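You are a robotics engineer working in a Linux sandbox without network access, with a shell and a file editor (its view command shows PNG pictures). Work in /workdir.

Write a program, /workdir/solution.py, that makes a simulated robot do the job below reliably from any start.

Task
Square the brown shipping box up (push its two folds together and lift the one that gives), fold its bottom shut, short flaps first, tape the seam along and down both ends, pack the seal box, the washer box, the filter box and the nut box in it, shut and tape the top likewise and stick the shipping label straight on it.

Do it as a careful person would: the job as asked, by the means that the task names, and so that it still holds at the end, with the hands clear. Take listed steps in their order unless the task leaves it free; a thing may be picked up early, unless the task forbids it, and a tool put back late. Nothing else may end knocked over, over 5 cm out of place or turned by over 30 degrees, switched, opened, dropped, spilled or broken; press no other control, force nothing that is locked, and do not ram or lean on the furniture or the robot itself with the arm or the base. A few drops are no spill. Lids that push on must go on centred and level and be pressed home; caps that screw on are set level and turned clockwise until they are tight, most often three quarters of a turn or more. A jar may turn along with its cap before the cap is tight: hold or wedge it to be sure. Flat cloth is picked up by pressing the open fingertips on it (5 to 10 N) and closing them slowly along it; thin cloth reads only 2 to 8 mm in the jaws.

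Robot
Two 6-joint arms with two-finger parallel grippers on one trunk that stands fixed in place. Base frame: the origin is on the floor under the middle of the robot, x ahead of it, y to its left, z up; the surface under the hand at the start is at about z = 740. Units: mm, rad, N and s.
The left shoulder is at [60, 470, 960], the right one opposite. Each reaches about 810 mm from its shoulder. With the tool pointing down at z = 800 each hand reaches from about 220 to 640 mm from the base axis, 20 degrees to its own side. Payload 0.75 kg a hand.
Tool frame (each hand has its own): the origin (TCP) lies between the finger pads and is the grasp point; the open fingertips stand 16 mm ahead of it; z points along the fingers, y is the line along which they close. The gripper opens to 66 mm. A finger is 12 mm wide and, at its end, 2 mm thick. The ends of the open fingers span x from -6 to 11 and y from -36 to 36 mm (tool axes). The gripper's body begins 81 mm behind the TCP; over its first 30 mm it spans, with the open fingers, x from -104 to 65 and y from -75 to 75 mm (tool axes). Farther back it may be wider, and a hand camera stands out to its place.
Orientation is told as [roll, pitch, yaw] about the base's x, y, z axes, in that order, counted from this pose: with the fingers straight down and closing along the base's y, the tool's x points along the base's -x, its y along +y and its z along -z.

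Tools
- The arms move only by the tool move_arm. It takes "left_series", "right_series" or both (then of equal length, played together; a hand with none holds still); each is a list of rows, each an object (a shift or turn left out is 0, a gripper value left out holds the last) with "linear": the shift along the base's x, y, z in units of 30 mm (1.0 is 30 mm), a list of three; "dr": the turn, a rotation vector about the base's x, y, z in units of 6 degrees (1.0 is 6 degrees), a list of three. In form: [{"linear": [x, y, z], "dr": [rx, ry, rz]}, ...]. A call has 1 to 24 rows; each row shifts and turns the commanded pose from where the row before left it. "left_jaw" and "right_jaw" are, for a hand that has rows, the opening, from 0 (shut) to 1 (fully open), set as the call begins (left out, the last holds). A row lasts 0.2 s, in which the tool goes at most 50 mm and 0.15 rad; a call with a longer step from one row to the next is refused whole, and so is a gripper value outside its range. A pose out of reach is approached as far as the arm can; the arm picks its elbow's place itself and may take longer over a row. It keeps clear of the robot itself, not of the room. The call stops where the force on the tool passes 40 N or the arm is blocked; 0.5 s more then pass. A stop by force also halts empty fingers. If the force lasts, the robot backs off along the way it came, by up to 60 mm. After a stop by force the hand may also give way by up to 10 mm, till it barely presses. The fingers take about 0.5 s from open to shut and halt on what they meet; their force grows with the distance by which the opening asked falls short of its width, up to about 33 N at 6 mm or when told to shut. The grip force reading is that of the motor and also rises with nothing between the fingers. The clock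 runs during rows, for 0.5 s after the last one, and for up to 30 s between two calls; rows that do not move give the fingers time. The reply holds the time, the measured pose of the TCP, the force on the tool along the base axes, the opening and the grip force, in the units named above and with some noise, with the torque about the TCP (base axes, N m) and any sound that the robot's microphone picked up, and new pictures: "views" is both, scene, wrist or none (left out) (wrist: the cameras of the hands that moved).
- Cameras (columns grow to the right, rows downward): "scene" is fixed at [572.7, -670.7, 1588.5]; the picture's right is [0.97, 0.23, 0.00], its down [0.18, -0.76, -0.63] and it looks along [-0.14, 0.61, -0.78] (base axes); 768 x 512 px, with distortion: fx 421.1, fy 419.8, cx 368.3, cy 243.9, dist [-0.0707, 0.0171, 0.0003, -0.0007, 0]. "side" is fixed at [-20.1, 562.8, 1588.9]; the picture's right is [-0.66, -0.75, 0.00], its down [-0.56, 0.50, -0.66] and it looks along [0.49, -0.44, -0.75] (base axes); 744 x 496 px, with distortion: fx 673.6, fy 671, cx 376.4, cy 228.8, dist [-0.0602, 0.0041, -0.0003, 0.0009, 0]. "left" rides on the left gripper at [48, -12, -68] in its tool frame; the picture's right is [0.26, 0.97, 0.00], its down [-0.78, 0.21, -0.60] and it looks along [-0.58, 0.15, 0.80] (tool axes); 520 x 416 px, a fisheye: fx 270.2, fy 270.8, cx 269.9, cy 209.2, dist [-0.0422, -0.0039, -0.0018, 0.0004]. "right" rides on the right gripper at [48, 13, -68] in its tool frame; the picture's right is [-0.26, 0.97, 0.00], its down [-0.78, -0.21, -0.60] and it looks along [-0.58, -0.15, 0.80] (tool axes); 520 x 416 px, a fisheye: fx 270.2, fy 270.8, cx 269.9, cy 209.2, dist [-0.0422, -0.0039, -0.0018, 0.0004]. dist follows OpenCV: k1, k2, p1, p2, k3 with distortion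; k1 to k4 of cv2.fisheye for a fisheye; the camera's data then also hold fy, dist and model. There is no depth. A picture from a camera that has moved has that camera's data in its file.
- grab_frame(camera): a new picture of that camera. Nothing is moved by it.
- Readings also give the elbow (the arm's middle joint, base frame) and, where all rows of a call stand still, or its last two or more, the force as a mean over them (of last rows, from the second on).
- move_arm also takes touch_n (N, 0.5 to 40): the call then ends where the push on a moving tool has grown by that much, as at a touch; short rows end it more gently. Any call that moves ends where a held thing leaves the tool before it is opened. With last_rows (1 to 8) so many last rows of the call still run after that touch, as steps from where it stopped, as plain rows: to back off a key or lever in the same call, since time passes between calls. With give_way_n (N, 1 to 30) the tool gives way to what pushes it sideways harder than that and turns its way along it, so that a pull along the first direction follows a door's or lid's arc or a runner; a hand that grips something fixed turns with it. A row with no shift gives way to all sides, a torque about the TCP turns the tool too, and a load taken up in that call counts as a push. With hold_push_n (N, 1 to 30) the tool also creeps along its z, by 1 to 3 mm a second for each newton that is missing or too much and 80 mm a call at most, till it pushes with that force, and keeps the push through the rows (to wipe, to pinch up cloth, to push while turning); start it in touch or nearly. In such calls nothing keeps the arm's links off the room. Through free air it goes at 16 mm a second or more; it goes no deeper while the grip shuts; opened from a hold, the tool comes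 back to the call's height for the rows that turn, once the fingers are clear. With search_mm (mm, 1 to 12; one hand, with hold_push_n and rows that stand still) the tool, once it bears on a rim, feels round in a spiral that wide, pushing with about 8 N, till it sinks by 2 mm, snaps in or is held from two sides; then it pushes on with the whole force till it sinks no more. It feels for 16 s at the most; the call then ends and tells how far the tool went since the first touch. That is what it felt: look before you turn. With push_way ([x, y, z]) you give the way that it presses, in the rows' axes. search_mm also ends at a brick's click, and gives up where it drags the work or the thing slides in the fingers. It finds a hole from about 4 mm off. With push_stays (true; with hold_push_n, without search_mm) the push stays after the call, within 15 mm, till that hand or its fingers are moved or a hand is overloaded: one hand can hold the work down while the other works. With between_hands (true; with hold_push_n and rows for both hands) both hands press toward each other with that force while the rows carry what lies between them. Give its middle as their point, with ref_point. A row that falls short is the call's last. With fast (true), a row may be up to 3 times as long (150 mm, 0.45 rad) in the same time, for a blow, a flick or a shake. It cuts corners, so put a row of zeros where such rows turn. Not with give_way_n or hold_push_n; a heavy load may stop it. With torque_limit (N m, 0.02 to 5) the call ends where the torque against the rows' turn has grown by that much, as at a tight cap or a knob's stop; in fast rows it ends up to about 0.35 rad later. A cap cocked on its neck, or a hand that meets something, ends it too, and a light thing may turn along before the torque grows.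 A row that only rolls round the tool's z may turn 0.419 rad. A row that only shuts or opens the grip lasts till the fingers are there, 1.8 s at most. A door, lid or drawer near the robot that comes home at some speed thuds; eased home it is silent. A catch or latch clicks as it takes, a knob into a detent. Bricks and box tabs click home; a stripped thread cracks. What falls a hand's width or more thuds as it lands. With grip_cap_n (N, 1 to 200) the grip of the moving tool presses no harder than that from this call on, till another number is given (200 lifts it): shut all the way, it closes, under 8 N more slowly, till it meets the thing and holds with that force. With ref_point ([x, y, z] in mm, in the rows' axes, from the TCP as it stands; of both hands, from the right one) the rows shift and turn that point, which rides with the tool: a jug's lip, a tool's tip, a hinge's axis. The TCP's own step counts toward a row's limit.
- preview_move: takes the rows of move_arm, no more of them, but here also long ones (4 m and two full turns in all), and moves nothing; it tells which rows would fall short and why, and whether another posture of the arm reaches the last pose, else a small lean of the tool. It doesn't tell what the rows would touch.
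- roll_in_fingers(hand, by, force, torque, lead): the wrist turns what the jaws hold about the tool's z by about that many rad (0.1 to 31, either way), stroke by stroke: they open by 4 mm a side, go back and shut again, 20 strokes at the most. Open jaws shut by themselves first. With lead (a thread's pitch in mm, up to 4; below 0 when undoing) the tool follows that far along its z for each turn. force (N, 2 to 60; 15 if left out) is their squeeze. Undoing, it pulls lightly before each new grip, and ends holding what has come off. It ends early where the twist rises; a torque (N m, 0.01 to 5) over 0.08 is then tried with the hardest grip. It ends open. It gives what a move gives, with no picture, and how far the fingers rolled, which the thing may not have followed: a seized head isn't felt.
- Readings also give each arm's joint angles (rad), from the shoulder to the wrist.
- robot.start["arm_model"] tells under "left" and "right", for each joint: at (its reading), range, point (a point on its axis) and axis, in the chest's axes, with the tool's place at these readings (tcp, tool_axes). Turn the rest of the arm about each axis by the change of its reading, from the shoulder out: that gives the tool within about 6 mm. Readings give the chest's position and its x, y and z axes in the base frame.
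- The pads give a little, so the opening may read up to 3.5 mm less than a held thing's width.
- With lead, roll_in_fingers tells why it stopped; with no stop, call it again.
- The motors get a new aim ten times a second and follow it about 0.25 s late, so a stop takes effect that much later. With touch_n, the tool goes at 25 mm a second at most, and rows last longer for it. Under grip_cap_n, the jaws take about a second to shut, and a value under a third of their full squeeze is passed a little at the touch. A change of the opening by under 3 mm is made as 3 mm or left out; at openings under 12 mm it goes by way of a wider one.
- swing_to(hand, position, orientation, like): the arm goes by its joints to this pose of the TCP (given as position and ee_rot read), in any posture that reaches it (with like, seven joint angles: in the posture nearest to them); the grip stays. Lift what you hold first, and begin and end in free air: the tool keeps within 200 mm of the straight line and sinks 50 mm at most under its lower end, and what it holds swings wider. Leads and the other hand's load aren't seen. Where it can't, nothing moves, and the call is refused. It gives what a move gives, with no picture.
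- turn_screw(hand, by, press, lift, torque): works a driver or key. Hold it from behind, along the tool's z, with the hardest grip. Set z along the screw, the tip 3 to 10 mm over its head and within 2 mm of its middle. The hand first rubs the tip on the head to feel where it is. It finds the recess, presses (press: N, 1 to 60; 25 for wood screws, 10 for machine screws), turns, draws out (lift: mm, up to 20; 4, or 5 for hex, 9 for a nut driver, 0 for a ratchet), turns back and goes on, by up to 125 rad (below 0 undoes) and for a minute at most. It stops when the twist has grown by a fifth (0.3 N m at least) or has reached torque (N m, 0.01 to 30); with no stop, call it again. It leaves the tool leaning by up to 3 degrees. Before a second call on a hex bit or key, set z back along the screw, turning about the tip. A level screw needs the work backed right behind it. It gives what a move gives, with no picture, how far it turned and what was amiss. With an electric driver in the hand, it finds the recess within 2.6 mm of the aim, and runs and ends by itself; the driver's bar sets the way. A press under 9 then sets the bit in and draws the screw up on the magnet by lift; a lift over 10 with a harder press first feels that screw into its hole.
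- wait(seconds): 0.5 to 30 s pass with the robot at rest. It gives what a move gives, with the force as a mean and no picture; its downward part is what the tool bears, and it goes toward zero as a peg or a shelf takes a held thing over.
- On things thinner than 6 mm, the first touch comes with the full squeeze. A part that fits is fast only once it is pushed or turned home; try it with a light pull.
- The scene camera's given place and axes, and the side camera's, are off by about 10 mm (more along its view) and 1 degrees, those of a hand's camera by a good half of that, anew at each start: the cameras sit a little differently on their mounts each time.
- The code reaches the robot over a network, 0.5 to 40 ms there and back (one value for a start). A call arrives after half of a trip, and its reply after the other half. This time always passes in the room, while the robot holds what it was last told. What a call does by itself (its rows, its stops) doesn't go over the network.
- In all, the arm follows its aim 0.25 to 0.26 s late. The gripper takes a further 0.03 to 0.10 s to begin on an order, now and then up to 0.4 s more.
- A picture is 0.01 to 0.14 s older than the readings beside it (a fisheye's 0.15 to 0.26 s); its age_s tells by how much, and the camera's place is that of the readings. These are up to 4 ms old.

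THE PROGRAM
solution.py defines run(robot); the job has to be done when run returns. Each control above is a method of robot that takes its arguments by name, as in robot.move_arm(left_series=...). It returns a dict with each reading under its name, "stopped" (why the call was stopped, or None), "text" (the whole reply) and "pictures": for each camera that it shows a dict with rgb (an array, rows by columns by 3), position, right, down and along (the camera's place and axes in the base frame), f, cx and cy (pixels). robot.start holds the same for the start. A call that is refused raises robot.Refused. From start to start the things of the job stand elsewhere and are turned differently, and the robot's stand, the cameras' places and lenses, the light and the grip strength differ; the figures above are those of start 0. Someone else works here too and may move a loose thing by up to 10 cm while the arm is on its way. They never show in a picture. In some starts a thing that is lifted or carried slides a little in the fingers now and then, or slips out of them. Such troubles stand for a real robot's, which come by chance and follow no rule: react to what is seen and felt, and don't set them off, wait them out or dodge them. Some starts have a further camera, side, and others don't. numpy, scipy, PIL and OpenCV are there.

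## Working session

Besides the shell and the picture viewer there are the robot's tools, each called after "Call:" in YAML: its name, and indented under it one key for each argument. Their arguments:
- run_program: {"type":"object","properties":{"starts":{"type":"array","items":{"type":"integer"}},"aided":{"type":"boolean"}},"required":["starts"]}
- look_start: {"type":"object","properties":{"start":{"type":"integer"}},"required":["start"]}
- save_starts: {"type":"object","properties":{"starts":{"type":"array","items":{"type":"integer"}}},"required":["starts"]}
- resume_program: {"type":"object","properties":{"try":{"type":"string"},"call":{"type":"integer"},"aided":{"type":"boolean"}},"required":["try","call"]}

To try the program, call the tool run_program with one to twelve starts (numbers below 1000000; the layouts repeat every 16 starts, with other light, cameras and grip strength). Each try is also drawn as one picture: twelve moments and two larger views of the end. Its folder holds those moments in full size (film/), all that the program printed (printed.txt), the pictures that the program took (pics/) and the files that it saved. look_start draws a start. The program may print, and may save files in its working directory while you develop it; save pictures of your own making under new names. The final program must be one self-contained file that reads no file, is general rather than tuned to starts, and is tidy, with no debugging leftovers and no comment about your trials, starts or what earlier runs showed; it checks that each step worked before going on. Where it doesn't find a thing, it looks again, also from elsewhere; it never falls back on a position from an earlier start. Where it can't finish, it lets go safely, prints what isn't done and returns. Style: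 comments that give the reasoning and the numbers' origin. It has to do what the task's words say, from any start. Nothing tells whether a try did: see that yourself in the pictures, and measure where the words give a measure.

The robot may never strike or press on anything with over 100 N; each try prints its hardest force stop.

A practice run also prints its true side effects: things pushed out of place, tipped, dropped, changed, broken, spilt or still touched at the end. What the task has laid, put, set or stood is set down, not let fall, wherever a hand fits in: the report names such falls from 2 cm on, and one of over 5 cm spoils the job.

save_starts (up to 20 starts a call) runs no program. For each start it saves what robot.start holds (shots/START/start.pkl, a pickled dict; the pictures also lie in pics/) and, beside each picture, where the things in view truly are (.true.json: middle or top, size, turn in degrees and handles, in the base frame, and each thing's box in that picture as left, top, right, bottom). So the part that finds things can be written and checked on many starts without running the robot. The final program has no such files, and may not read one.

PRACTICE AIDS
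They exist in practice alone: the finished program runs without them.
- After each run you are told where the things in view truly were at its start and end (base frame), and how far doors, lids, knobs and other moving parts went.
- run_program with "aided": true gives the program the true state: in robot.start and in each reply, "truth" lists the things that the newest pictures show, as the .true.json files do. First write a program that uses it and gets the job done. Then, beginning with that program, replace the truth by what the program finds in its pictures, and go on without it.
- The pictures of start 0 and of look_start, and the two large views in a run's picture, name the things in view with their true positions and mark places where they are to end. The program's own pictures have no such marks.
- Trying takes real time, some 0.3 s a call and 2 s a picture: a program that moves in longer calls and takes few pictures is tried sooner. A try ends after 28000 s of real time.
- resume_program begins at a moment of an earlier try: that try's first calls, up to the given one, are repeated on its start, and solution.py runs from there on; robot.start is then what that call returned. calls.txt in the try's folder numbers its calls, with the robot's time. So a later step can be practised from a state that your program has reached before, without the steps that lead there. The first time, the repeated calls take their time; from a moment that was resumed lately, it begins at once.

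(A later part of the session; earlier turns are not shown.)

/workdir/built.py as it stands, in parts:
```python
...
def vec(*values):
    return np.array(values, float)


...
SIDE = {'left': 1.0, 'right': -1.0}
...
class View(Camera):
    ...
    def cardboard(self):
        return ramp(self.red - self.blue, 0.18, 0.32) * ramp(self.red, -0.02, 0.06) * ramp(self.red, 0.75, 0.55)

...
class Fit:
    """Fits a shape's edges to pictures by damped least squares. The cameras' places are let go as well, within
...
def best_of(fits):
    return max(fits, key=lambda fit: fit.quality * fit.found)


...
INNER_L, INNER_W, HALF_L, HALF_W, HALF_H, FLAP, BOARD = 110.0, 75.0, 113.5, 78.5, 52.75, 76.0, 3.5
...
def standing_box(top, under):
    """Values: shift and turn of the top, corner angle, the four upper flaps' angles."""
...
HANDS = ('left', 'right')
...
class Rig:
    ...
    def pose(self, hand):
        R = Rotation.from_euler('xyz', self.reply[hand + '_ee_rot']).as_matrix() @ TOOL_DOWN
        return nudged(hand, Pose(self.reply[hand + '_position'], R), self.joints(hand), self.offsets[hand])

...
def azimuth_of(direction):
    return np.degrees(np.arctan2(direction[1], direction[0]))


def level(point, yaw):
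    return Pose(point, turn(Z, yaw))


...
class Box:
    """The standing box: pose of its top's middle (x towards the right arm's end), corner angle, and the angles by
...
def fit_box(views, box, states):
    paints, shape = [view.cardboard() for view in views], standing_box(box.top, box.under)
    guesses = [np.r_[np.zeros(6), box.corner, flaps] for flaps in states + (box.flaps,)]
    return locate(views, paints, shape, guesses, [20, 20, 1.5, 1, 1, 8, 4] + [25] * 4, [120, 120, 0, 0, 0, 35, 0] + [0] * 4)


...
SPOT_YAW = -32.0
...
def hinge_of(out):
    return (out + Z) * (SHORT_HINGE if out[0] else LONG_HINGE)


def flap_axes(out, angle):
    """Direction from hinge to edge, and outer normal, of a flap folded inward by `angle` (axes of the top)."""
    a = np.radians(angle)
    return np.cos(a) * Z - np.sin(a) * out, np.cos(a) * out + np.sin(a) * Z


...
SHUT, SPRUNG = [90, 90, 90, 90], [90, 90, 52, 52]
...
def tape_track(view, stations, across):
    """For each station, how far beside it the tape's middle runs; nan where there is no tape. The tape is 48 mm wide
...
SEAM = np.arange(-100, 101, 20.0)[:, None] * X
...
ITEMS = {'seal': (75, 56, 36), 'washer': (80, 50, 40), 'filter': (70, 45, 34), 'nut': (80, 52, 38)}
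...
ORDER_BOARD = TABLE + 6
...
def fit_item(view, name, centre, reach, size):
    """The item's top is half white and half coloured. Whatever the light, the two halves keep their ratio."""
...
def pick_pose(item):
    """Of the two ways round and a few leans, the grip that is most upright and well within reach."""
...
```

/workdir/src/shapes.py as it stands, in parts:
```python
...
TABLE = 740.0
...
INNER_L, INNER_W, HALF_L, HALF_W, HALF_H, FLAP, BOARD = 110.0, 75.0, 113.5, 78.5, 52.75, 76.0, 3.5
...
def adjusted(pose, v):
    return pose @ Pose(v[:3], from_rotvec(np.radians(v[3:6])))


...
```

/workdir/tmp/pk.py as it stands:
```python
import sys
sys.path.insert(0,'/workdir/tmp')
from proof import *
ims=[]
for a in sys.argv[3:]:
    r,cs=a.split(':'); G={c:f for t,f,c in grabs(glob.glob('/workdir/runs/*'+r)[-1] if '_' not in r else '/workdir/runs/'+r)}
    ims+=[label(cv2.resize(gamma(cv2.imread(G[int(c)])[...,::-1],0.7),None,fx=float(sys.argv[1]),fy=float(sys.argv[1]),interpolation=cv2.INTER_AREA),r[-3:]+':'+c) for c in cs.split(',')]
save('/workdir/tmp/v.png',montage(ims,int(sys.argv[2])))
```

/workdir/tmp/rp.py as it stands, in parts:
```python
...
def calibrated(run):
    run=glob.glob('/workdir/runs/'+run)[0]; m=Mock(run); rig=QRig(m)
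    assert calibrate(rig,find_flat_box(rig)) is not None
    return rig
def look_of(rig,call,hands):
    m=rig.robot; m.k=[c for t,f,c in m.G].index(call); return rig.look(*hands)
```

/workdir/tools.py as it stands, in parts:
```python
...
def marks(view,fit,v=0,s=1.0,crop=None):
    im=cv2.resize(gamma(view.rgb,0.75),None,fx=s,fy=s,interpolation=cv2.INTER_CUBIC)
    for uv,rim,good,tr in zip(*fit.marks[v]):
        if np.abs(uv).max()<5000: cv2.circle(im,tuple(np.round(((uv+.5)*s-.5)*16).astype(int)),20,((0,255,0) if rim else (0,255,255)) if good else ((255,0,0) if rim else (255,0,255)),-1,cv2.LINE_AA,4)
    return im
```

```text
truly, parts that move: brown shipping box left bottom flap turns from 90 (shut) to 0 (open) degrees: 0 at the start, 0 to 149 on the way, 89.7 at the end; brown shipping box back bottom flap turns from 90 (shut) to 0 (open) degrees: 0 at the start, -2.7 to 90.3 on the way, 90 at the end; brown shipping box front bottom flap turns from 90 (shut) to 0 (open) degrees: 0 at the start, -2.4 to 90.3 on the way, 90 at the end; brown shipping box left wall turns from 90 (shut) to 0 (open) degrees: 2 at the start, 2 to 135 on the way, 88.6 at the end; brown shipping box right bottom flap turns from 90 (shut) to 0 (open) degrees: -0 at the start, -0.1 to 150.3 on the way, 89.7 at the end; brown shipping box back wall turns from 90 (shut) to 0 (open) degrees: 178 at the start, 45 to 178 on the way, 91.4 at the end; brown shipping box left top flap turns from 90 (shut) to 0 (open) degrees: 0 at the start, 0 to 153.3 on the way, 91.9 at the end; brown shipping box right wall turns from 90 (shut) to 0 (open) degrees: 2 at the start, 2 to 135 on the way, 88.6 at the end
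Done after 28 s: find the box and the tape gun.
Done after 158 s: square the box up.
Done after 187 s: stand it bottom up.
Done after 283 s: fold the bottom shut.
Done after 406 s: tape the bottom.
Done after 478 s: turn the box over.
Snag: stopped in row 1 (left hand): the held thing left the tool; the commanded pose is now the measured one.
Done after 694 s: pack the four small boxes.
Done after 819 s: fold the top shut.
Done after 949 s: tape the top.
Done after 1055 s: stick the label on.
```

```bash
cd /workdir && sed -n 325,366p runs/109_start525/calls.txt | awk '{printf "%s:%s:%s  ", $1,$2,substr($4,1,4)} END {print ""}'; C=$(grep grab runs/109_start525/calls.txt | awk '{print $1}' | tail -10 | paste -sd,); echo $C; ./py tmp/pk.py 0.72 5 109_start525:$C; sed -n '/^class Fit/,$p' src/vision.py
```

```text
325:487.4:move  326:489.0:move  327:489.7:move  328:494.6:move  329:497.1:wait  330:500.3:move  331:502.2:move  332:503.2:wait  333:503.2:grab  334:503.3:grab  335:505.5:move  336:506.5:wait  337:506.5:grab  338:509.2:move  339:510.8:move  340:511.5:move  341:512.2:move  342:512.9:move  343:514.0:wait  344:514.0:grab  345:515.5:move  346:516.2:move  347:517.5:move  348:518.3:move  349:520.4:move  350:521.1:move  351:522.1:wait  352:522.2:grab  353:523.9:move  354:524.9:wait  355:524.9:grab  356:527.2:move  357:528.2:wait  358:528.2:grab  359:530.5:move  360:531.6:wait  361:531.6:grab  362:533.1:move  363:534.1:move  364:536.4:move  365:538.8:move  
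320,321,333,334,337,344,352,355,358,361
class Fit:
    """Fits a shape's edges to pictures by damped least squares. The cameras' places are let go as well, within
    their slack. `spread` says how far each value may lie from `guess`; 0 holds it. Edges are sought within each of the
    `reaches` (pixels) in turn. `quality` is the share of the outline in view that has been found."""

    def __init__(self, views, paints, shape, guess, spread, start=None, reaches=(16, 10, 6, 4, 3), spacing=10.0):
        guess, spread = np.array(guess, float), np.array(spread, float)
        free = np.flatnonzero(spread)
        self.x = np.array(guess if start is None else start, float)
        self.errors = np.zeros((len(views), 6))
        prior = np.concatenate([spread[free]] + [view.slack for view in views]) ** -2.0
        for reach in reaches:
            for _ in range(2):
                J, r, w, self.support = self._linearise(views, paints, shape, free, reach, spacing)
                off = np.r_[(self.x - guess)[free], self.errors.ravel()]
                step = np.zeros(len(prior))
                for scale in (0.6, 0.35, 0.2):
                    # Neighbouring points err together, so each counts as if it were good to 2 pixels only.
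                    weight = w / 4 / (1 + ((r - J @ step) / max(0.8, scale * reach)) ** 2) ** 2
                    H = J.T @ (J * weight[:, None]) + np.diag(prior)
                    step = np.linalg.solve(H, J.T @ (weight * r) - prior * off)
                self.x[free] += step[:len(free)]
                self.errors += step[len(free):].reshape(-1, 6)
        self.information = H
        self.found = sum(good for good, _ in self.support)
        self.quality = self.found / (sum(expected for _, expected in self.support) + 5)
        self.poses = [corrected(view.pose, e) for view, e in zip(views, self.errors)]

    def _linearise(self, views, paints, shape, free, reach, spacing):
        trials = np.tile(self.x, (len(free) + 1, 1))
        trials[np.arange(1, len(trials)), free] += 0.01
        body = shape(trials)
        rows, offsets, weights, support = [], [], [], []
        self.marks = []  # dev
        for v, (view, paint) in enumerate(zip(views, paints)):
            pose = corrected(view.pose, self.errors[v])
            index, local, out, rim = body.outline(pose.p, spacing, 2 / view.f[0])
            points = body.points(index, local)
            uv = view.project(points[0], pose)
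            slope = np.stack([view.project(points[0] + 0.01 * axis, pose) - uv for axis in np.eye(3)], -1) * 100
            tangent = np.einsum('mij,mj->mi', slope, np.cross(out, points[0] - pose.p))
            normal = tangent[:, ::-1] * [1, -1] / (np.linalg.norm(tangent, axis=1, keepdims=True) + 1e-9)
            pull = np.einsum('mi,mij->mj', normal, slope)
            sign = np.sign((pull * out).sum(1))[:, None]
            normal, pull = normal * sign, pull * sign
            offset, trust, known = find_edges(view, paint, uv, normal, rim, reach)
            J = np.zeros((len(uv), len(free) + 6 * len(views)))
            J[:, :len(free)] = np.einsum('nmi,mi->mn', points[1:] - points[0], pull) * 100
            J[:, len(free) + 6 * v:][:, :6] = np.hstack([-pull, np.cross(pull, points[0] - pose.p)])
            rows.append(J)
            offsets.append(offset)
            weights.append(trust)
            good = (trust > 0.2) & (np.abs(offset) < 2)
            support.append((int((good & rim).sum()), int((rim & (good | (known > 0.7))).sum())))
            self.marks.append((uv, rim, good, trust))  # dev
        return np.vstack(rows), np.concatenate(offsets), np.concatenate(weights), support


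def likeliest(views, paints, shape, guess, span):
    """Coarse search within `span` of the guess for the values that put most of the shape on its own colour."""
    maps = [cv2.GaussianBlur(paint - (1 - paint) * view.known, (0, 0), 3) for view, paint in zip(views, paints)]
    half = shape(np.array([guess], float)).half
    index = np.repeat(np.arange(len(half)), 9)
    local = (np.vstack([CORNERS, np.zeros(3)]) * 0.85 * half[:, None]).reshape(-1, 3)
    random = np.random.default_rng(0)
    trials = guess + random.uniform(-1, 1, (1200, len(guess))) * span
    for scatter in (0.15, 0.07, 0.03, 0.0):
        points = shape(trials).points(index, local)
        score = sum(sample(evidence, view.project(points)).mean(1) for view, evidence in zip(views, maps))
        best = trials[np.argsort(-score)[:12]]
        trials = np.vstack([best, np.repeat(best, 25, 0) + random.normal(0, scatter, (300, len(guess))) * span])
    return best[0]


def best_of(fits):
    return max(fits, key=lambda fit: fit.quality * fit.found)


def locate(views, paints, shape, guesses, spread, span, enough=0.85, spacing=10.0):
    """Fits the shape as it is expected and, while too few of its edges are found, where a search puts it."""
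    fits = []
    for search in (False, True):
        for guess in guesses:
            start = likeliest(views, paints, shape, np.array(guess, float), np.array(span)) if search else guess
            fits.append(Fit(views, paints, shape, start, spread, spacing=spacing))
            if fits[-1].quality >= enough:
                return fits[-1]
    return best_of(fits)


def best_match(view, centre, reach, half, layers, parts, rate, yaws):
    """Lays a level rectangle of half sizes `half` everywhere within `reach` of the centre and at all the yaws.
    The parts are regions in or around it, as functions of the place (-1 to 1), and `rate` scores the means of the
    picture's layers over them. Returns the highest score and its pose."""
    pitch = 3.0 if reach < 200 else 4.5
    x, y = np.meshgrid(*[np.arange(-reach - 80, reach + 80, pitch)] * 2)
    points = centre + np.stack([x, y, 0 * x], -1)
    plan = sample(layers.astype(np.float32), view.project(points))
    size = int(1.3 * np.hypot(*half) / pitch)
    kx, ky = np.meshgrid(*[pitch * np.arange(-size, size + 1)] * 2)
    best = (-1.0, None)
    for yaw in yaws:
        c, s = heading(yaw)[:2]
        masks = [part((c * kx + s * ky) / half[0], (c * ky - s * kx) / half[1]).astype(np.float32) for part in parts]
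        score = rate(*[cv2.filter2D(plan, -1, mask / mask.sum()) for mask in masks])
        score[np.maximum(np.abs(x), np.abs(y)) > reach] = 0
        k = np.unravel_index(score.argmax(), score.shape)
        if score[k] > best[0]:
            best = (score[k], Pose(points[k], turn(Z, yaw)))
    return best


def inside(u, v):
    return np.maximum(np.abs(u), np.abs(v)) < 1


def border(u, v):
    return inside(u / 1.25, v / 1.25) & ~inside(u, v)
```

View /workdir/tmp/v.png

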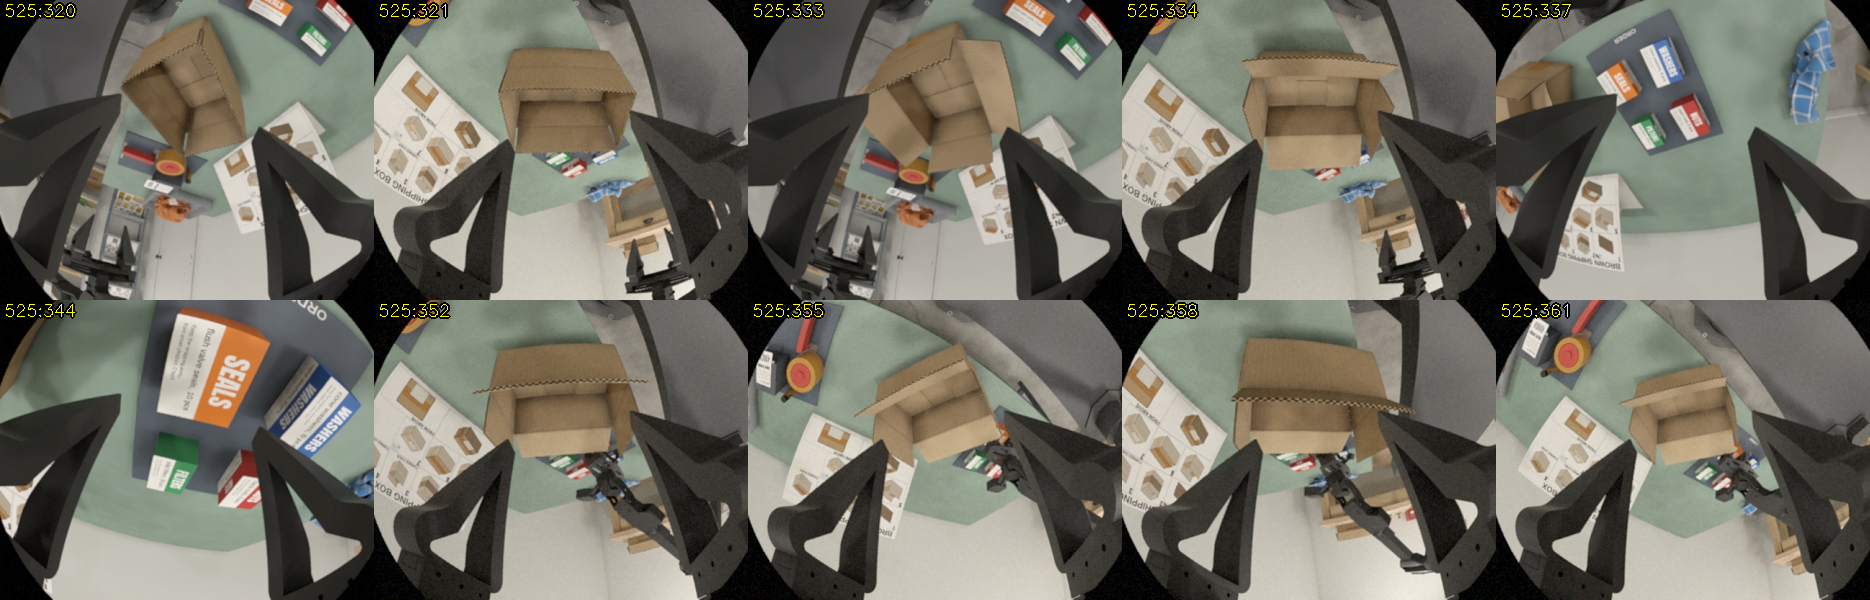

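```bash
cd /workdir && sed -n '/^def box_slabs/,/^def lying_box/p' src/shapes.py; grep -n "def standing_box" -A12 src/shapes.py; sed -n '/^def find_edges/,/^class Fit/p' src/vision.py; cat > tmp/d525.py <<'EOF'
import sys; sys.path.insert(0,"/workdir/tmp")
from rp import *
np.set_printoptions(precision=1,suppress=True,linewidth=200)
def draw(view,fit,k=0):
    im=view.rgb.copy(); uv,rim,good,trust=fit.marks[k]
    for u,r,g in zip(uv,rim,good):
        if np.all(np.isfinite(u)): cv2.circle(im,(int(round(u[0])),int(round(u[1]))),2 if r else 1,(0,255,0) if g else (255,0,0),-1)
    return im
if __name__=='__main__':
    rig=calibrated('109_start525')
    box=Box(level([385,25,TABLE+2*HALF_H],SPOT_YAW),88,[0,0,-45,-45],90)
    views=look_of(rig,333,HANDS); fit=fit_box(views,box,([0,0,-45,-45],)); top=adjusted(box.top,fit.x)
    print(333,fit.quality,top.p,azimuth_of(top.R[:,0]),fit.x)
    box=Box(level(top.p,azimuth_of(top.R[:,0])),fit.x[6],fit.x[7:],90); ims=[]; ims2=[]
    true=Box(level([376,-14,TABLE+2*HALF_H],-27),box.corner,[0,0,-49,-49],90)
    for c in (352,355,358,361):
        views=look_of(rig,c,['right']); 
        for b,l in ((box,ims),(true,ims2)):
            fit=fit_box(views,b,()); top=adjusted(b.top,fit.x)
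            print(c,'q%.2f'%fit.quality,fit.found,top.p,'%.1f'%azimuth_of(top.R[:,0]),fit.x[3:]); l.append(draw(views[0],fit))
    cv2.imwrite('tmp/v.png',cv2.resize(np.vstack([np.hstack(ims),np.hstack(ims2)]),None,fx=0.9,fy=0.9,interpolation=cv2.INTER_AREA)[...,::-1])
EOF
./py tmp/d525.py
```

```text
def box_slabs(corner, up, down):
    """Walls and flaps (left, right, near, far) about the box's middle, for corner angles and flap angles."""
    n = len(corner)
    c, s, o = np.cos(np.radians(corner)), np.sin(np.radians(corner)), np.zeros(n)
    across, end, x, y = np.column_stack([-c, s, o]), np.column_stack([s, c, o]), np.tile(X, (n, 1)), np.tile(Y, (n, 1))
    out, along = np.stack([-end, end, -y, y], 1), np.stack([across, across, x, x], 1)
    middle = np.stack([-INNER_L * x, INNER_L * x, -INNER_W * across, INNER_W * across], 1) + BOARD / 2 * out
    p, R = [middle], [np.stack([along, out, np.broadcast_to(Z, out.shape)], -1)]
    for way, angles in ((Z, up), (-Z, down)):
        c, s = np.cos(np.radians(angles))[..., None], np.sin(np.radians(angles))[..., None]
        p.append(middle + CREASE[:, None] * way + FLAP / 2 * (c * way - s * out))
        R.append(np.stack([along, c * out + s * way, c * way - s * out], -1))
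    flaps = [(h, BOARD / 2, FLAP / 2) for h in FLAP_HALF]
    return Slabs(np.hstack(p), np.concatenate(R, 1), [(h, BOARD / 2, k) for h, k in zip(WALL_HALF, CREASE)] + 2 * flaps)


# The axes of the box as it lies on a long wall, with one open end towards the robot.
LYING = np.column_stack([Y, Z, X])


def lying_box(v):
54:def standing_box(top, under):
55-    """Values: shift and turn of the top, corner angle, the four upper flaps' angles."""
56-    def shape(v):
57-        body = box_slabs(v[:, 6], v[:, 7:], np.full((len(v), 4), under))
58-        body.p = body.p - HALF_H * Z
59-        return placed(body, top, v)
60-    return shape
61-
62-
63-def rigid(parts, pose):
64-    """A thing made of (middle, turn about z, half sizes) cuboids."""
65-    middles, yaws, halves = (np.array(column, float) for column in zip(*parts))
66-    return lambda v: placed(Slabs(middles[None], turns(Z, yaws)[None], halves), pose, v)
def find_edges(view, paint, uv, normal, rim, reach):
    """Along each normal, the offset of the likeliest edge and how far to trust it."""
    steps = np.arange(-reach - 4, reach + 5)
    line = uv[:, None] + steps[:, None] * normal[:, None]
    colour, own, known = sample(view.image, line), sample(paint, line), sample(view.known, line)
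    change = np.linalg.norm(colour[:, 2:] - colour[:, :-2], axis=-1) / (np.linalg.norm(colour[:, 1:-1], axis=-1) + 30)
    before = np.maximum(own[:, :-8], own[:, 2:-6])
    after, seen = np.minimum(own[:, 8:], own[:, 6:-2]), np.maximum(known[:, 8:], known[:, 6:-2])
    gate = np.where(rim[:, None], before * (1 - after) * seen, 0.5 * own[:, :-8] * own[:, 8:])
    peak = (change[:, 3:-3] >= change[:, 2:-4]) & (change[:, 3:-3] >= change[:, 4:-2])
    trust = gate * ramp(change[:, 3:-3], 0.03, 0.12) * peak
    best = (trust * np.exp(-(steps[4:-4] / reach) ** 2)).argmax(1)
    n = np.arange(len(uv))
    a, b, c = (change[n, best + k] for k in (2, 3, 4))
    return best - reach + np.clip(0.5 * (a - c) / (a - 2 * b + c - 1e-9), -0.5, 0.5), trust[n, best], known[:, reach + 4]


def corrected(pose, error):
    return Pose(pose.p + error[:3], from_rotvec(error[3:]) @ pose.R)


class Fit:
333 0.8779527559055118 [381.3  21.  844.7] -34.11485411341616 [ -1.   -5.4  -0.8   0.2   0.   -2.1  87.5  -0.1   0.1 -46.9 -46.6]
352 q0.57 82 [384.1   6.7 844.5] -29.8 [ -0.4   0.    4.3  89.4  -3.2   0.1 -34.1 -81. ]
352 q0.54 65 [387.4   4.1 845.3] -29.4 [ -0.3   0.1  -2.4  87.2  -3.3   1.2 -55.  -82.2]
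355 q0.58 58 [383.1   5.7 844.8] -29.7 [  0.2   0.1   4.4  87.9   3.4  -5.9 -41.  -82.7]
355 q0.52 46 [387.4   2.3 845.7] -29.5 [  0.    0.2  -2.5  86.2  -0.4  -4.1 -41.  -82.8]
358 q0.47 50 [391.1   6.4 844.3] -29.6 [ -0.   -0.2   4.5  86.3   4.5  15.3 -49.4 -49.1]
358 q0.55 62 [386.9   6.7 845.5] -29.8 [ -0.1  -0.   -2.8  88.5   6.5  -5.2 -65.8 -84.8]Traceback (most recent call last):
  File "/workdir/tmp/d525.py", line 17, in <module>
    views=look_of(rig,c,['right']);
  File "/workdir/tmp/rp.py", line 34, in look_of
    m=rig.robot; m.k=[c for t,f,c in m.G].index(call); return rig.look(*hands)
                                                              ~~~~~~~~^^^^^^^^
  File "/workdir/src/motion.py", line 192, in look
    self.wait(0.5)
    ~~~~~~~~~^^^^^
  File "/workdir/src/motion.py", line 188, in wait
    self.reply = self.robot.wait(seconds=seconds)
                 ~~~~~~~~~~~~~~~^^^^^^^^^^^^^^^^^
  File "/workdir/tmp/rp.py", line 22, in wait
    def wait(s,seconds): s.peek(); return s.r
                         ~~~~~~^^
  File "/workdir/tmp/rp.py", line 20, in peek
    if j==0 or s.G[s.k+1][2]==s.G[s.k][2]+1: s.r.update(readings(s.G[s.k+j][1])[1])
               ~~~^^^^^^^
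IndexError: list index out of range
```

View /workdir/tmp/v.png

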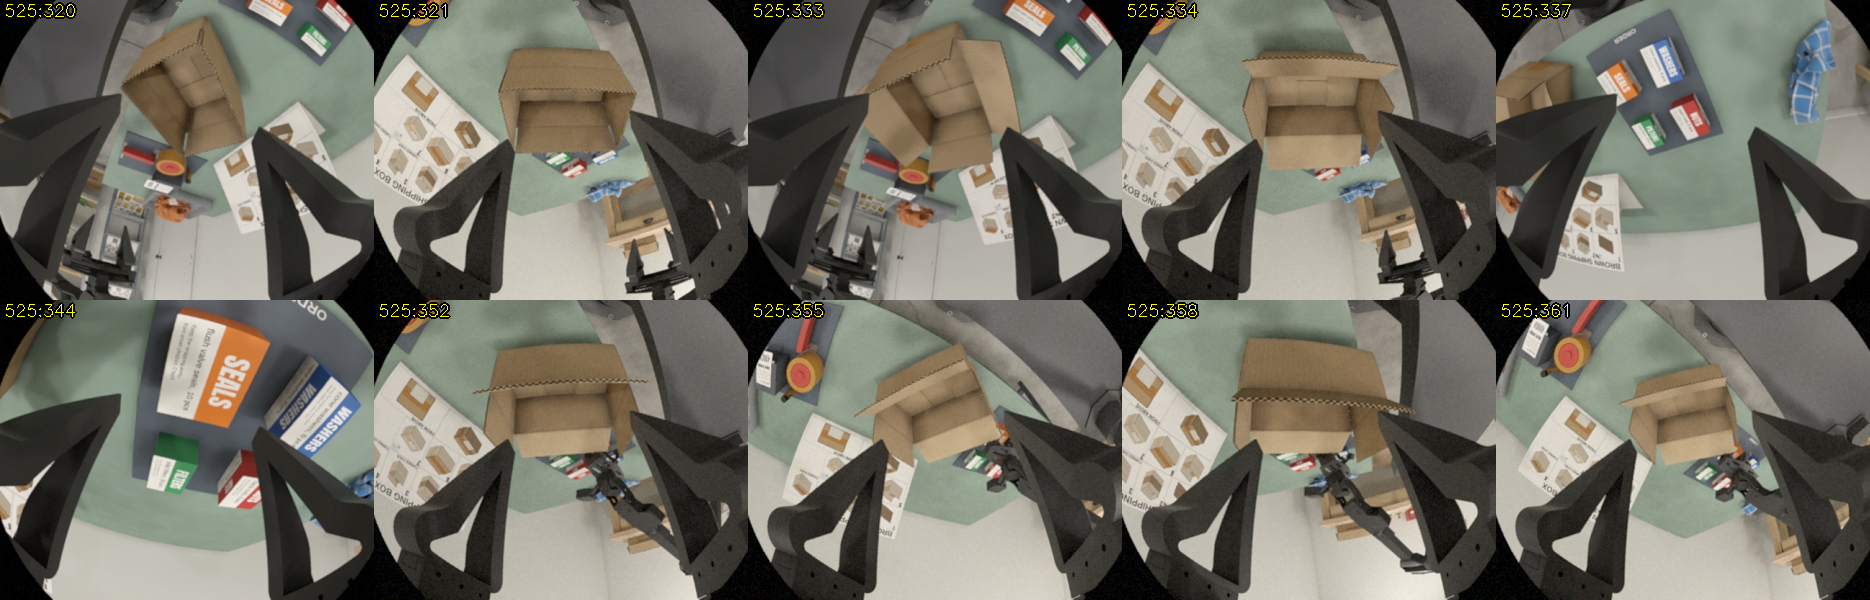

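```bash
cd /workdir && sed -i 's/if j==0 or s.G\[s.k+1\]\[2\]==s.G\[s.k\]\[2\]+1:/if j==0 or s.k+1<len(s.G) and s.G[s.k+1][2]==s.G[s.k][2]+1:/' tmp/rp.py && cat > tmp/d525b.py <<'EOF'
import sys; sys.path.insert(0,"/workdir/tmp")
from d525 import *
rig=calibrated('109_start525')
box=Box(level([381.3,21,TABLE+2*HALF_H],-34),87.5,[0,0,-47,-47],90); ims=[]
for c in (352,355,358,361):
    views=look_of(rig,c,['right']); paints=[v.cardboard() for v in views]; shape=standing_box(box.top,90)
    fits=[]
    for tilt in (0,-8,-16,-24):
        for dy in (0,-20,20):
            fits.append(Fit(views,paints,shape,np.r_[0,dy,-tilt*1.2,tilt,0,4,87.5,0,0,-47,-47],[30,30,20,15,15,8,2,5,5,8,25],reaches=(30,20,12,6,4,3)))
    fit=best_of(fits); top=adjusted(box.top,fit.x)
    print(c,'q%.2f'%fit.quality,fit.found,top.p,'%.1f'%azimuth_of(top.R[:,0]),fit.x[3:]); ims.append(draw(views[0],fit))
for c in (337,344):
    v=look_of(rig,c,['left'])[0]; s=fit_item(v,'seal',vec(405,257,ORDER_BOARD+36),110,ITEMS['seal']); g=pick_pose(s.pose)
    print(c,s.pose.p,azimuth_of(s.pose.R[:,0]),'grip',g.p,g.R[:,2]*100,g.R[:,0]*100,[g@vec(x,y,-81) for x,y in ((-104,0),(-30,75),(-30,-75),(65,0))])
print('far flap edge',[box.top@(hinge_of(Y)+x*X+75*flap_axes(Y,-47)[0]) for x in (-110,0,110)])
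cv2.imwrite('tmp/v.png',cv2.resize(np.vstack([np.hstack(ims[:2]),np.hstack(ims[2:])]),None,fx=1.4,fy=1.4,interpolation=cv2.INTER_CUBIC)[...,::-1])
EOF
./py tmp/d525b.py; ls runs/109_start525/film
```

```text
352 q0.90 131 [390.2   9.6 858.9] -29.3 [-13.6  -0.2   4.7  87.9  -0.4   0.8 -48.7 -67.9]
355 q0.82 114 [390.6  10.2 856.3] -29.9 [-13.4  -1.    4.   88.   -1.2   0.6 -46.6 -67.3]
358 q0.84 123 [390.2  10.2 859.1] -29.6 [-14.1  -0.6   4.4  87.7  -0.5   2.4 -49.3 -67.1]
361 q0.89 135 [390.1   9.4 859.1] -29.8 [-13.6  -0.4   4.2  87.5  -0.2   0.1 -46.5 -67.9]
337 [413.5 248.6 782.7] 10.540984543931696 grip [411.7 248.3 785.7] [ 23.8   4.4 -97. ] [-95.4 -17.8 -24.2] [array([491.6, 263.1, 889.5]), array([407.3, 323.7, 871.6]), array([434.7, 176.3, 871.6]), array([330.4, 233.1, 848.6])]
344 [411.8 256.4 782.4] 10.032649786623093 grip [409.9 256.  785.4] [ 23.8   4.2 -97. ] [-95.5 -16.9 -24.2] [array([489.9, 270.2, 889.2]), array([406.2, 331.5, 871.3]), array([432.3, 183.8, 871.3]), array([328.5, 241.6, 848.3])]
far flap edge [array([363.7, 191.6, 894.9]), array([454.9, 130.1, 894.9]), array([546.1,  68.6, 894.9])]
00_0s.png
01_27s.png
02_53s.png
03_76s.png
04_106s.png
05_151s.png
06_192s.png
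07_237s.png
08_296s.png
09_368s.png
10_455s.png
11_539s.png
```

View /workdir/tmp/v.png

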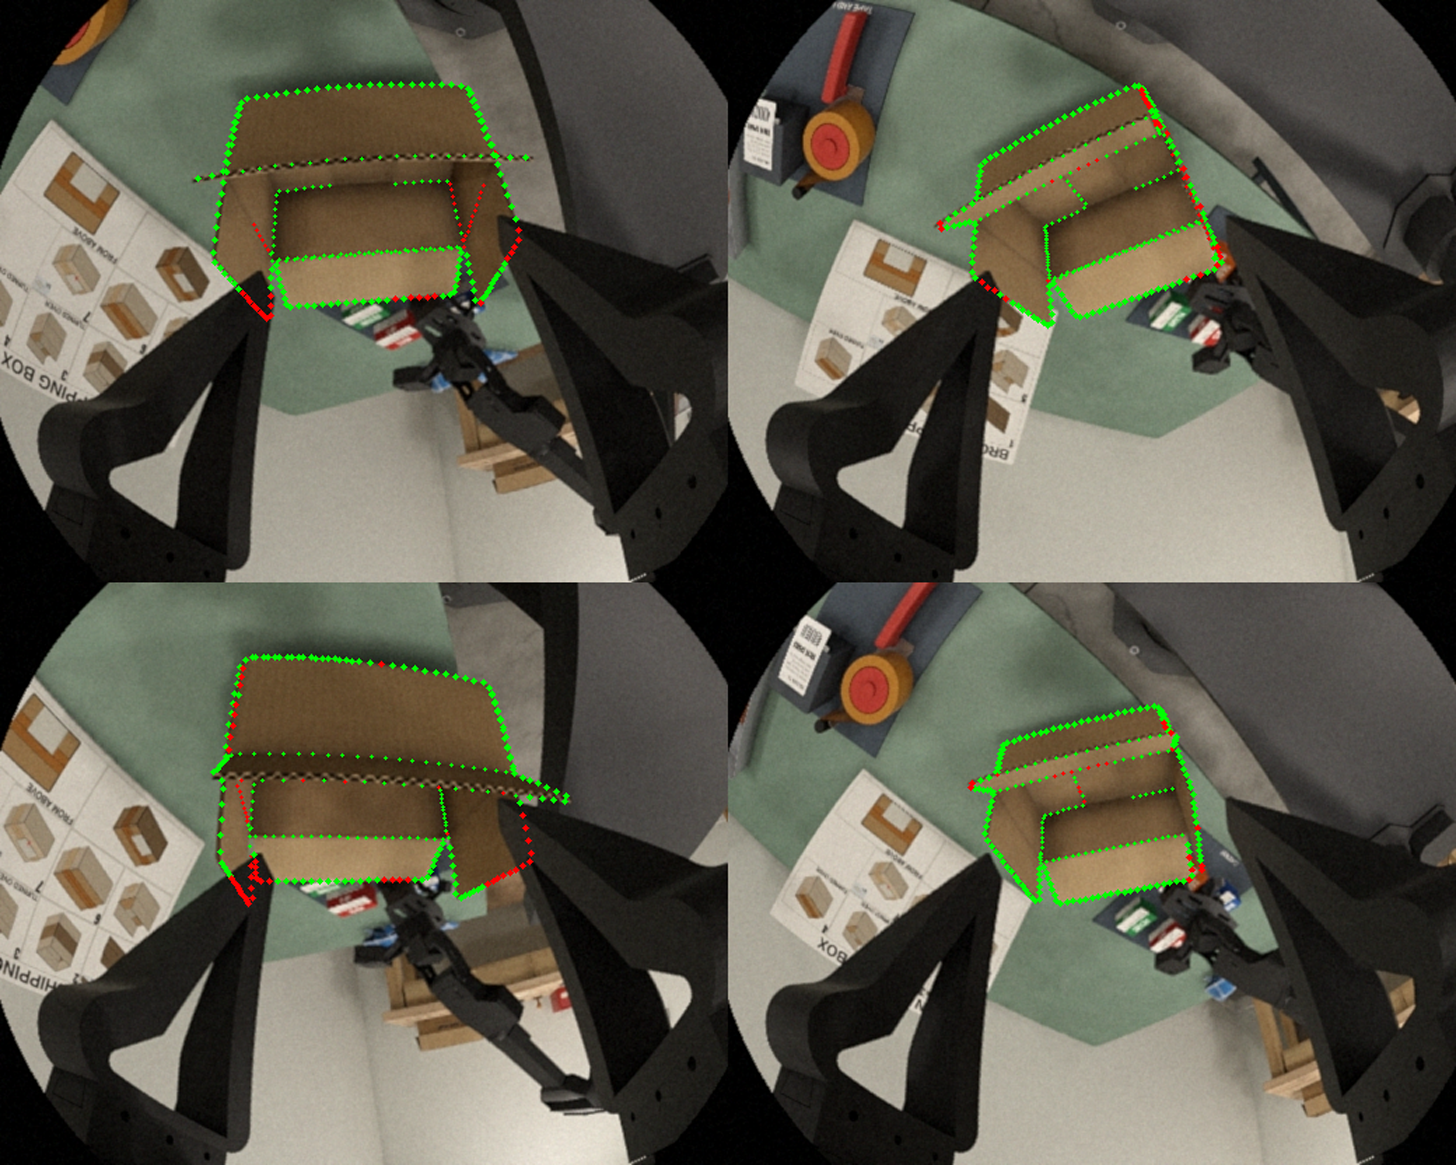

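```bash
cd /workdir && cat > tmp/dtape.py <<'EOF'
import sys; sys.path.insert(0,"/workdir/tmp")
from rp import *
from multiprocessing import Pool
np.set_printoptions(precision=0,suppress=True,linewidth=200)
def one(run):
    rig=calibrated(run); out=[]
    G=rig.robot.G
    pairs=[c for (t,f,c),(t2,f2,c2) in zip(G,G[1:]) if c2==c+1 and 'left' in os.path.basename(f)]
    for c in [c for c in pairs if c>200 and c+4 in pairs]:
        v2=look_of(rig,c+4,HANDS)
        if v2[1].pose.p[0]<470: continue
        z,under=(TABLE+127+HALF_H,0) if v2[1].pose.p[2]>1005 else (TABLE+2*HALF_H,90)
        views=look_of(rig,c,HANDS)
        box=Box(level([400,-35,z],SPOT_YAW),90,SHUT,under); fit=fit_box(views,box,(SHUT,))
        top=adjusted(box.top,fit.x); top=level(top.p,azimuth_of(top.R[:,0]))
        tr=[np.nanmedian([tape_track(v,top@SEAM,top.R[:,1]) for v in views+v2],0)]
        for hand,view in zip(HANDS,v2): tr.append(tape_track(view,top@(-SIDE[hand]*HALF_L*X-np.arange(14,43,7.0)[:,None]*Z),top.R[:,1]))
        out.append('%s %d q%.2f %s %.0f seam %s L %s R %s'%(run,c,fit.quality,top.p,azimuth_of(top.R[:,0]),*tr))
    return out
if __name__=='__main__':
    import warnings; warnings.simplefilter('ignore')
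    runs=sorted(os.path.basename(r) for r in glob.glob('/workdir/runs/%s_start*'%sys.argv[1]))
    with Pool(2) as p:
        for o in p.map(one,runs): print('\n'.join(o))
EOF
./py tmp/dtape.py 109; grep -n grab runs/109_start520/calls.txt | awk '$2>465 && $2<680 {printf "%s@%s ", $1,$2}'; grep -ln "rack" *.py tmp/*.py src/*.py 2>/dev/null | head
```

```text
109_start402 269 q0.94 [389. -28. 919.] -34 seam [-3. -3. -3. -3. -2. -2. -2. -3. -3. -2. -2.] L [-2. -4. -4. -2. -2.] R [2. 2. 2. 2. 2.]
109_start402 658 q0.94 [388. -43. 845.] -32 seam [-22.  nan  nan  nan  -2.  -3.  -4.  nan  nan  nan  -6.] L [-4. -4. -4. -4. -4.] R [2. 2. 2. 2. 2.]
109_start402 747 q0.89 [389. -40. 845.] -31 seam [-3. -3. -3. -3. -3. -3. -3. -3. -3. -3. -2.] L [-4. -4. -4. -4. -4.] R [2. 2. 2. 2. 2.]
109_start408 271 q0.88 [417. -27. 920.] -33 seam [-1. -1. -1. -1. -1. -1. -1. -1. -1. -1.  0.] L [-2. -2. -2. -2. -2.] R [2. 2. 2. 2. 6.]
109_start408 363 q0.88 [422. -25. 919.] -32 seam [ 0.  0.  0.  0.  0. -1. -1. -1. -1. -2.  0.] L [-2. -2. -2. -2. -2.] R [4. 4. 4. 4. 4.]
109_start408 733 q0.85 [413. -42. 845.] -29 seam [ 0.  0. -1. -1. -1. -1. -1. -1. -2. -2. -2.] L [-2. -2. -2. -2. -2.] R [0. 0. 0. 0. 0.]
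109_start513 294 q0.85 [388. -36. 919.] -29 seam [0. 0. 0. 0. 0. 0. 0. 0. 0. 0. 0.] L [0. 0. 0. 0. 0.] R [0. 0. 0. 0. 0.]
109_start513 679 q0.89 [374. -45. 845.] -30 seam [0. 0. 0. 0. 0. 0. 0. 0. 0. 0. 0.] L [0. 0. 0. 0. 0.] R [0. 0. 0. 0. 0.]
109_start514 261 q0.92 [386. -35. 919.] -30 seam [-1.  0.  0.  0.  0.  0.  0.  0.  0.  0.  0.] L [0. 0. 0. 0. 0.] R [0. 0. 0. 0. 0.]
109_start514 648 q0.87 [385. -39. 845.] -30 seam [-1. -1. -1.  0.  0.  0.  0.  0.  0. -1.  0.] L [ 0.  0. -2. -2.  0.] R [0. 0. 0. 0. 0.]
109_start515 293 q0.87 [390. -40. 919.] -35 seam [ 0.  1.  1.  1.  1.  1.  0.  0.  0.  0. -2.] L [0. 0. 0. 0. 0.] R [4. 2. 2. 2. 2.]
109_start515 672 q0.90 [384. -44. 845.] -29 seam [ 1.  0.  0.  0. -1. -1. -1. -1. -1. -1. nan] L [-2. -2. -2. -2. -2.] R [nan  2.  2.  2.  2.]
109_start515 760 q0.88 [386. -43. 845.] -28 seam [ 0.  0.  0. -1. -1. -1. -1. -1. -1. -2. -2.] L [-2. -2. -4. -4. -4.] R [2. 2. 2. 2. 2.]
109_start517 276 q0.92 [387. -37. 919.] -31 seam [0. 0. 0. 0. 0. 0. 1. 1. 0. 0. 2.] L [2. 2. 2. 2. 2.] R [2. 2. 0. 2. 0.]
109_start517 684 q0.88 [392. -37. 845.] -29 seam [ 0.  0.  0.  0.  0.  0.  0.  0. -1. -1. -5.] L [0. 0. 0. 0. 0.] R [0. 0. 0. 0. 0.]
109_start518 276 q0.86 [384. -11. 919.] -34 seam [0. 1. 1. 1. 1. 0. 0. 0. 0. 0. 0.] L [2. 2. 2. 2. 2.] R [ 0.  0. -2. -2.  0.]
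109_start518 672 q0.87 [378. -14. 845.] -30 seam [ 0. -1. -1. -1. -1. -1. -1. -1. -1. -1. -2.] L [0. 0. 0. 0. 0.] R [-2. -2. -2.  0.  0.]
109_start519 281 q0.85 [381. -18. 919.] -36 seam [0. 0. 0. 0. 0. 0. 0. 0. 0. 0. 0.] L [0. 0. 2. 0. 0.] R [2. 2. 0. 0. 0.]
109_start519 705 q0.86 [367. -32. 845.] -30 seam [ 2.  0. -1.  0.  0.  0.  0.  0.  0.  0. -2.] L [0. 0. 0. 0. 0.] R [0. 0. 0. 0. 0.]
109_start520 264 q0.89 [408. -30. 919.] -33 seam [-1. -1. -1. -1. -1.  0.  0.  0. -1.  0.  0.] L [ 0. -2.  0. -2. -2.] R [2. 2. 2. 2. 2.]
109_start520 663 q0.88 [411. -34. 845.] -28 seam [-2. -1. -1. -1. -1. -1. -1. -2. -2. -2. -2.] L [-2. -2. -2. -2. -2.] R [2. 2. 2. 2. 2.]
109_start521 269 q0.93 [387. -32. 919.] -33 seam [0. 0. 0. 0. 0. 0. 0. 0. 0. 0. 0.] L [0. 0. 0. 0. 0.] R [0. 0. 0. 0. 0.]
109_start521 648 q0.92 [380. -52. 845.] -31 seam [ 0.  0.  0.  0.  0.  0.  0.  0.  0.  0. -2.] L [0. 0. 0. 0. 0.] R [ 0. -2. -2. -2.  0.]
109_start525 276 q0.90 [393. -32. 919.] -35 seam [0. 0. 0. 0. 0. 0. 0. 0. 0. 0. 0.] L [0. 0. 0. 0. 0.] R [2. 2. 2. 2. 2.]
109_start526 260 q0.85 [381. -35. 919.] -31 seam [0. 0. 0. 0. 0. 0. 0. 0. 0. 0. 1.] L [2. 2. 2. 2. 2.] R [ 0.  0.  0. -2.  0.]
109_start526 642 q0.85 [376. -42. 845.] -31 seam [ 1.  0.  0.  0.  0.  1.  1.  1.  1.  0. -1.] L [0. 0. 0. 0. 0.] R [0. 0. 0. 0. 0.]
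307:307@465.2 308:308@465.2 321:321@485.9 322:322@485.9 325:325@489.1 332:332@496.4 341:341@505.6 357:357@526.4 358:358@526.4 361:361@529.2 362:362@529.3 365:365@533.4 370:370@539.4 378:378@547.6 394:394@567.4 395:395@567.4 398:398@570.2 399:399@570.2 402:402@573.8 407:407@579.4 419:419@597.0 420:420@597.0 423:423@599.9 424:424@599.9 427:427@603.8 431:431@608.6 438:438@616.3 450:450@634.9 451:451@634.9 454:454@637.8 455:455@637.8 458:458@641.7 463:463@647.0 472:472@656.1 485:485@674.0 486:486@674.0 489:489@676.9 490:490@676.9 built.py
dev2.py
solution.py
tmp/dtape.py
tmp/sol_v1.py
tmp/sol_v2.py
tmp/sol_v3.py
tmp/tr.py
tmp/turn.py
src/closing.py
```

```bash
cd /workdir && ./py tmp/pk.py 0.85 4 109_start402:658,659,662,663 109_start408:271,272,275,276 109_start515:672,673,676,677 109_start520:402,407,427,431
```

```text
(no output)
```

View /workdir/tmp/v.png

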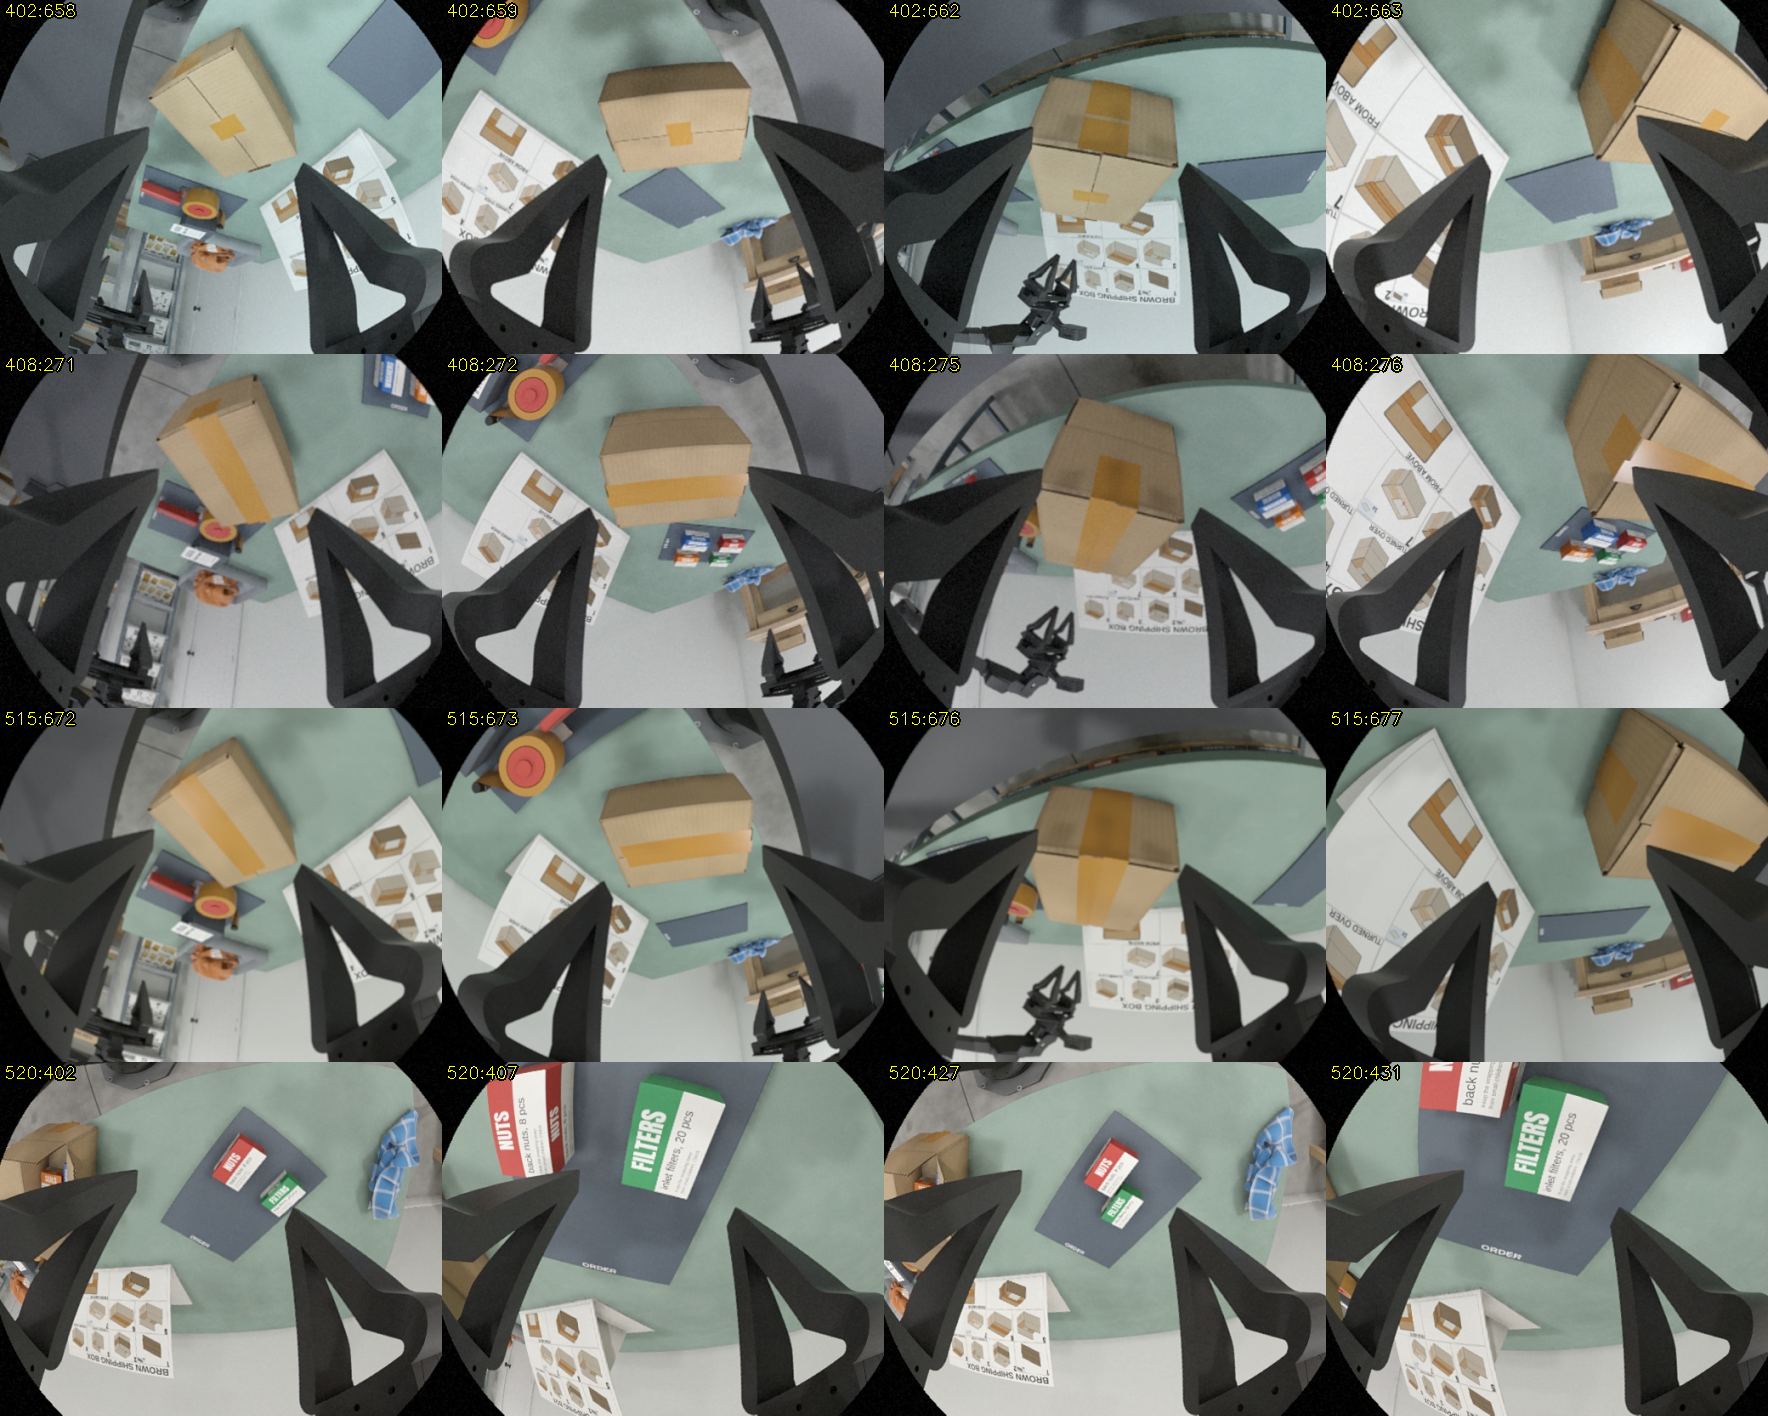

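```bash
cd /workdir && python3 - <<'EOF'
import glob,re,os
n=0
for f in sorted(glob.glob('runs/*/printed.txt'))[-140:]:
    L=open(f).read().split('\n'); cur=[]
    for l in L:
        if l.startswith('   tk'):
            m=re.search(r'c\[?\s*(-?\d+)[ ,]+(-?\d+)[ ,]+(-?\d+)',l)
            cur.append((m.groups() if m else None,'snap' in l))
        elif l.startswith('tape ') and cur:
            print(f.split('/')[1],len(cur),[(i,)+c[0] for i,c in enumerate(cur) if c[1]],l); cur=[]; n+=1
print(n)
EOF
```

```text
0
```

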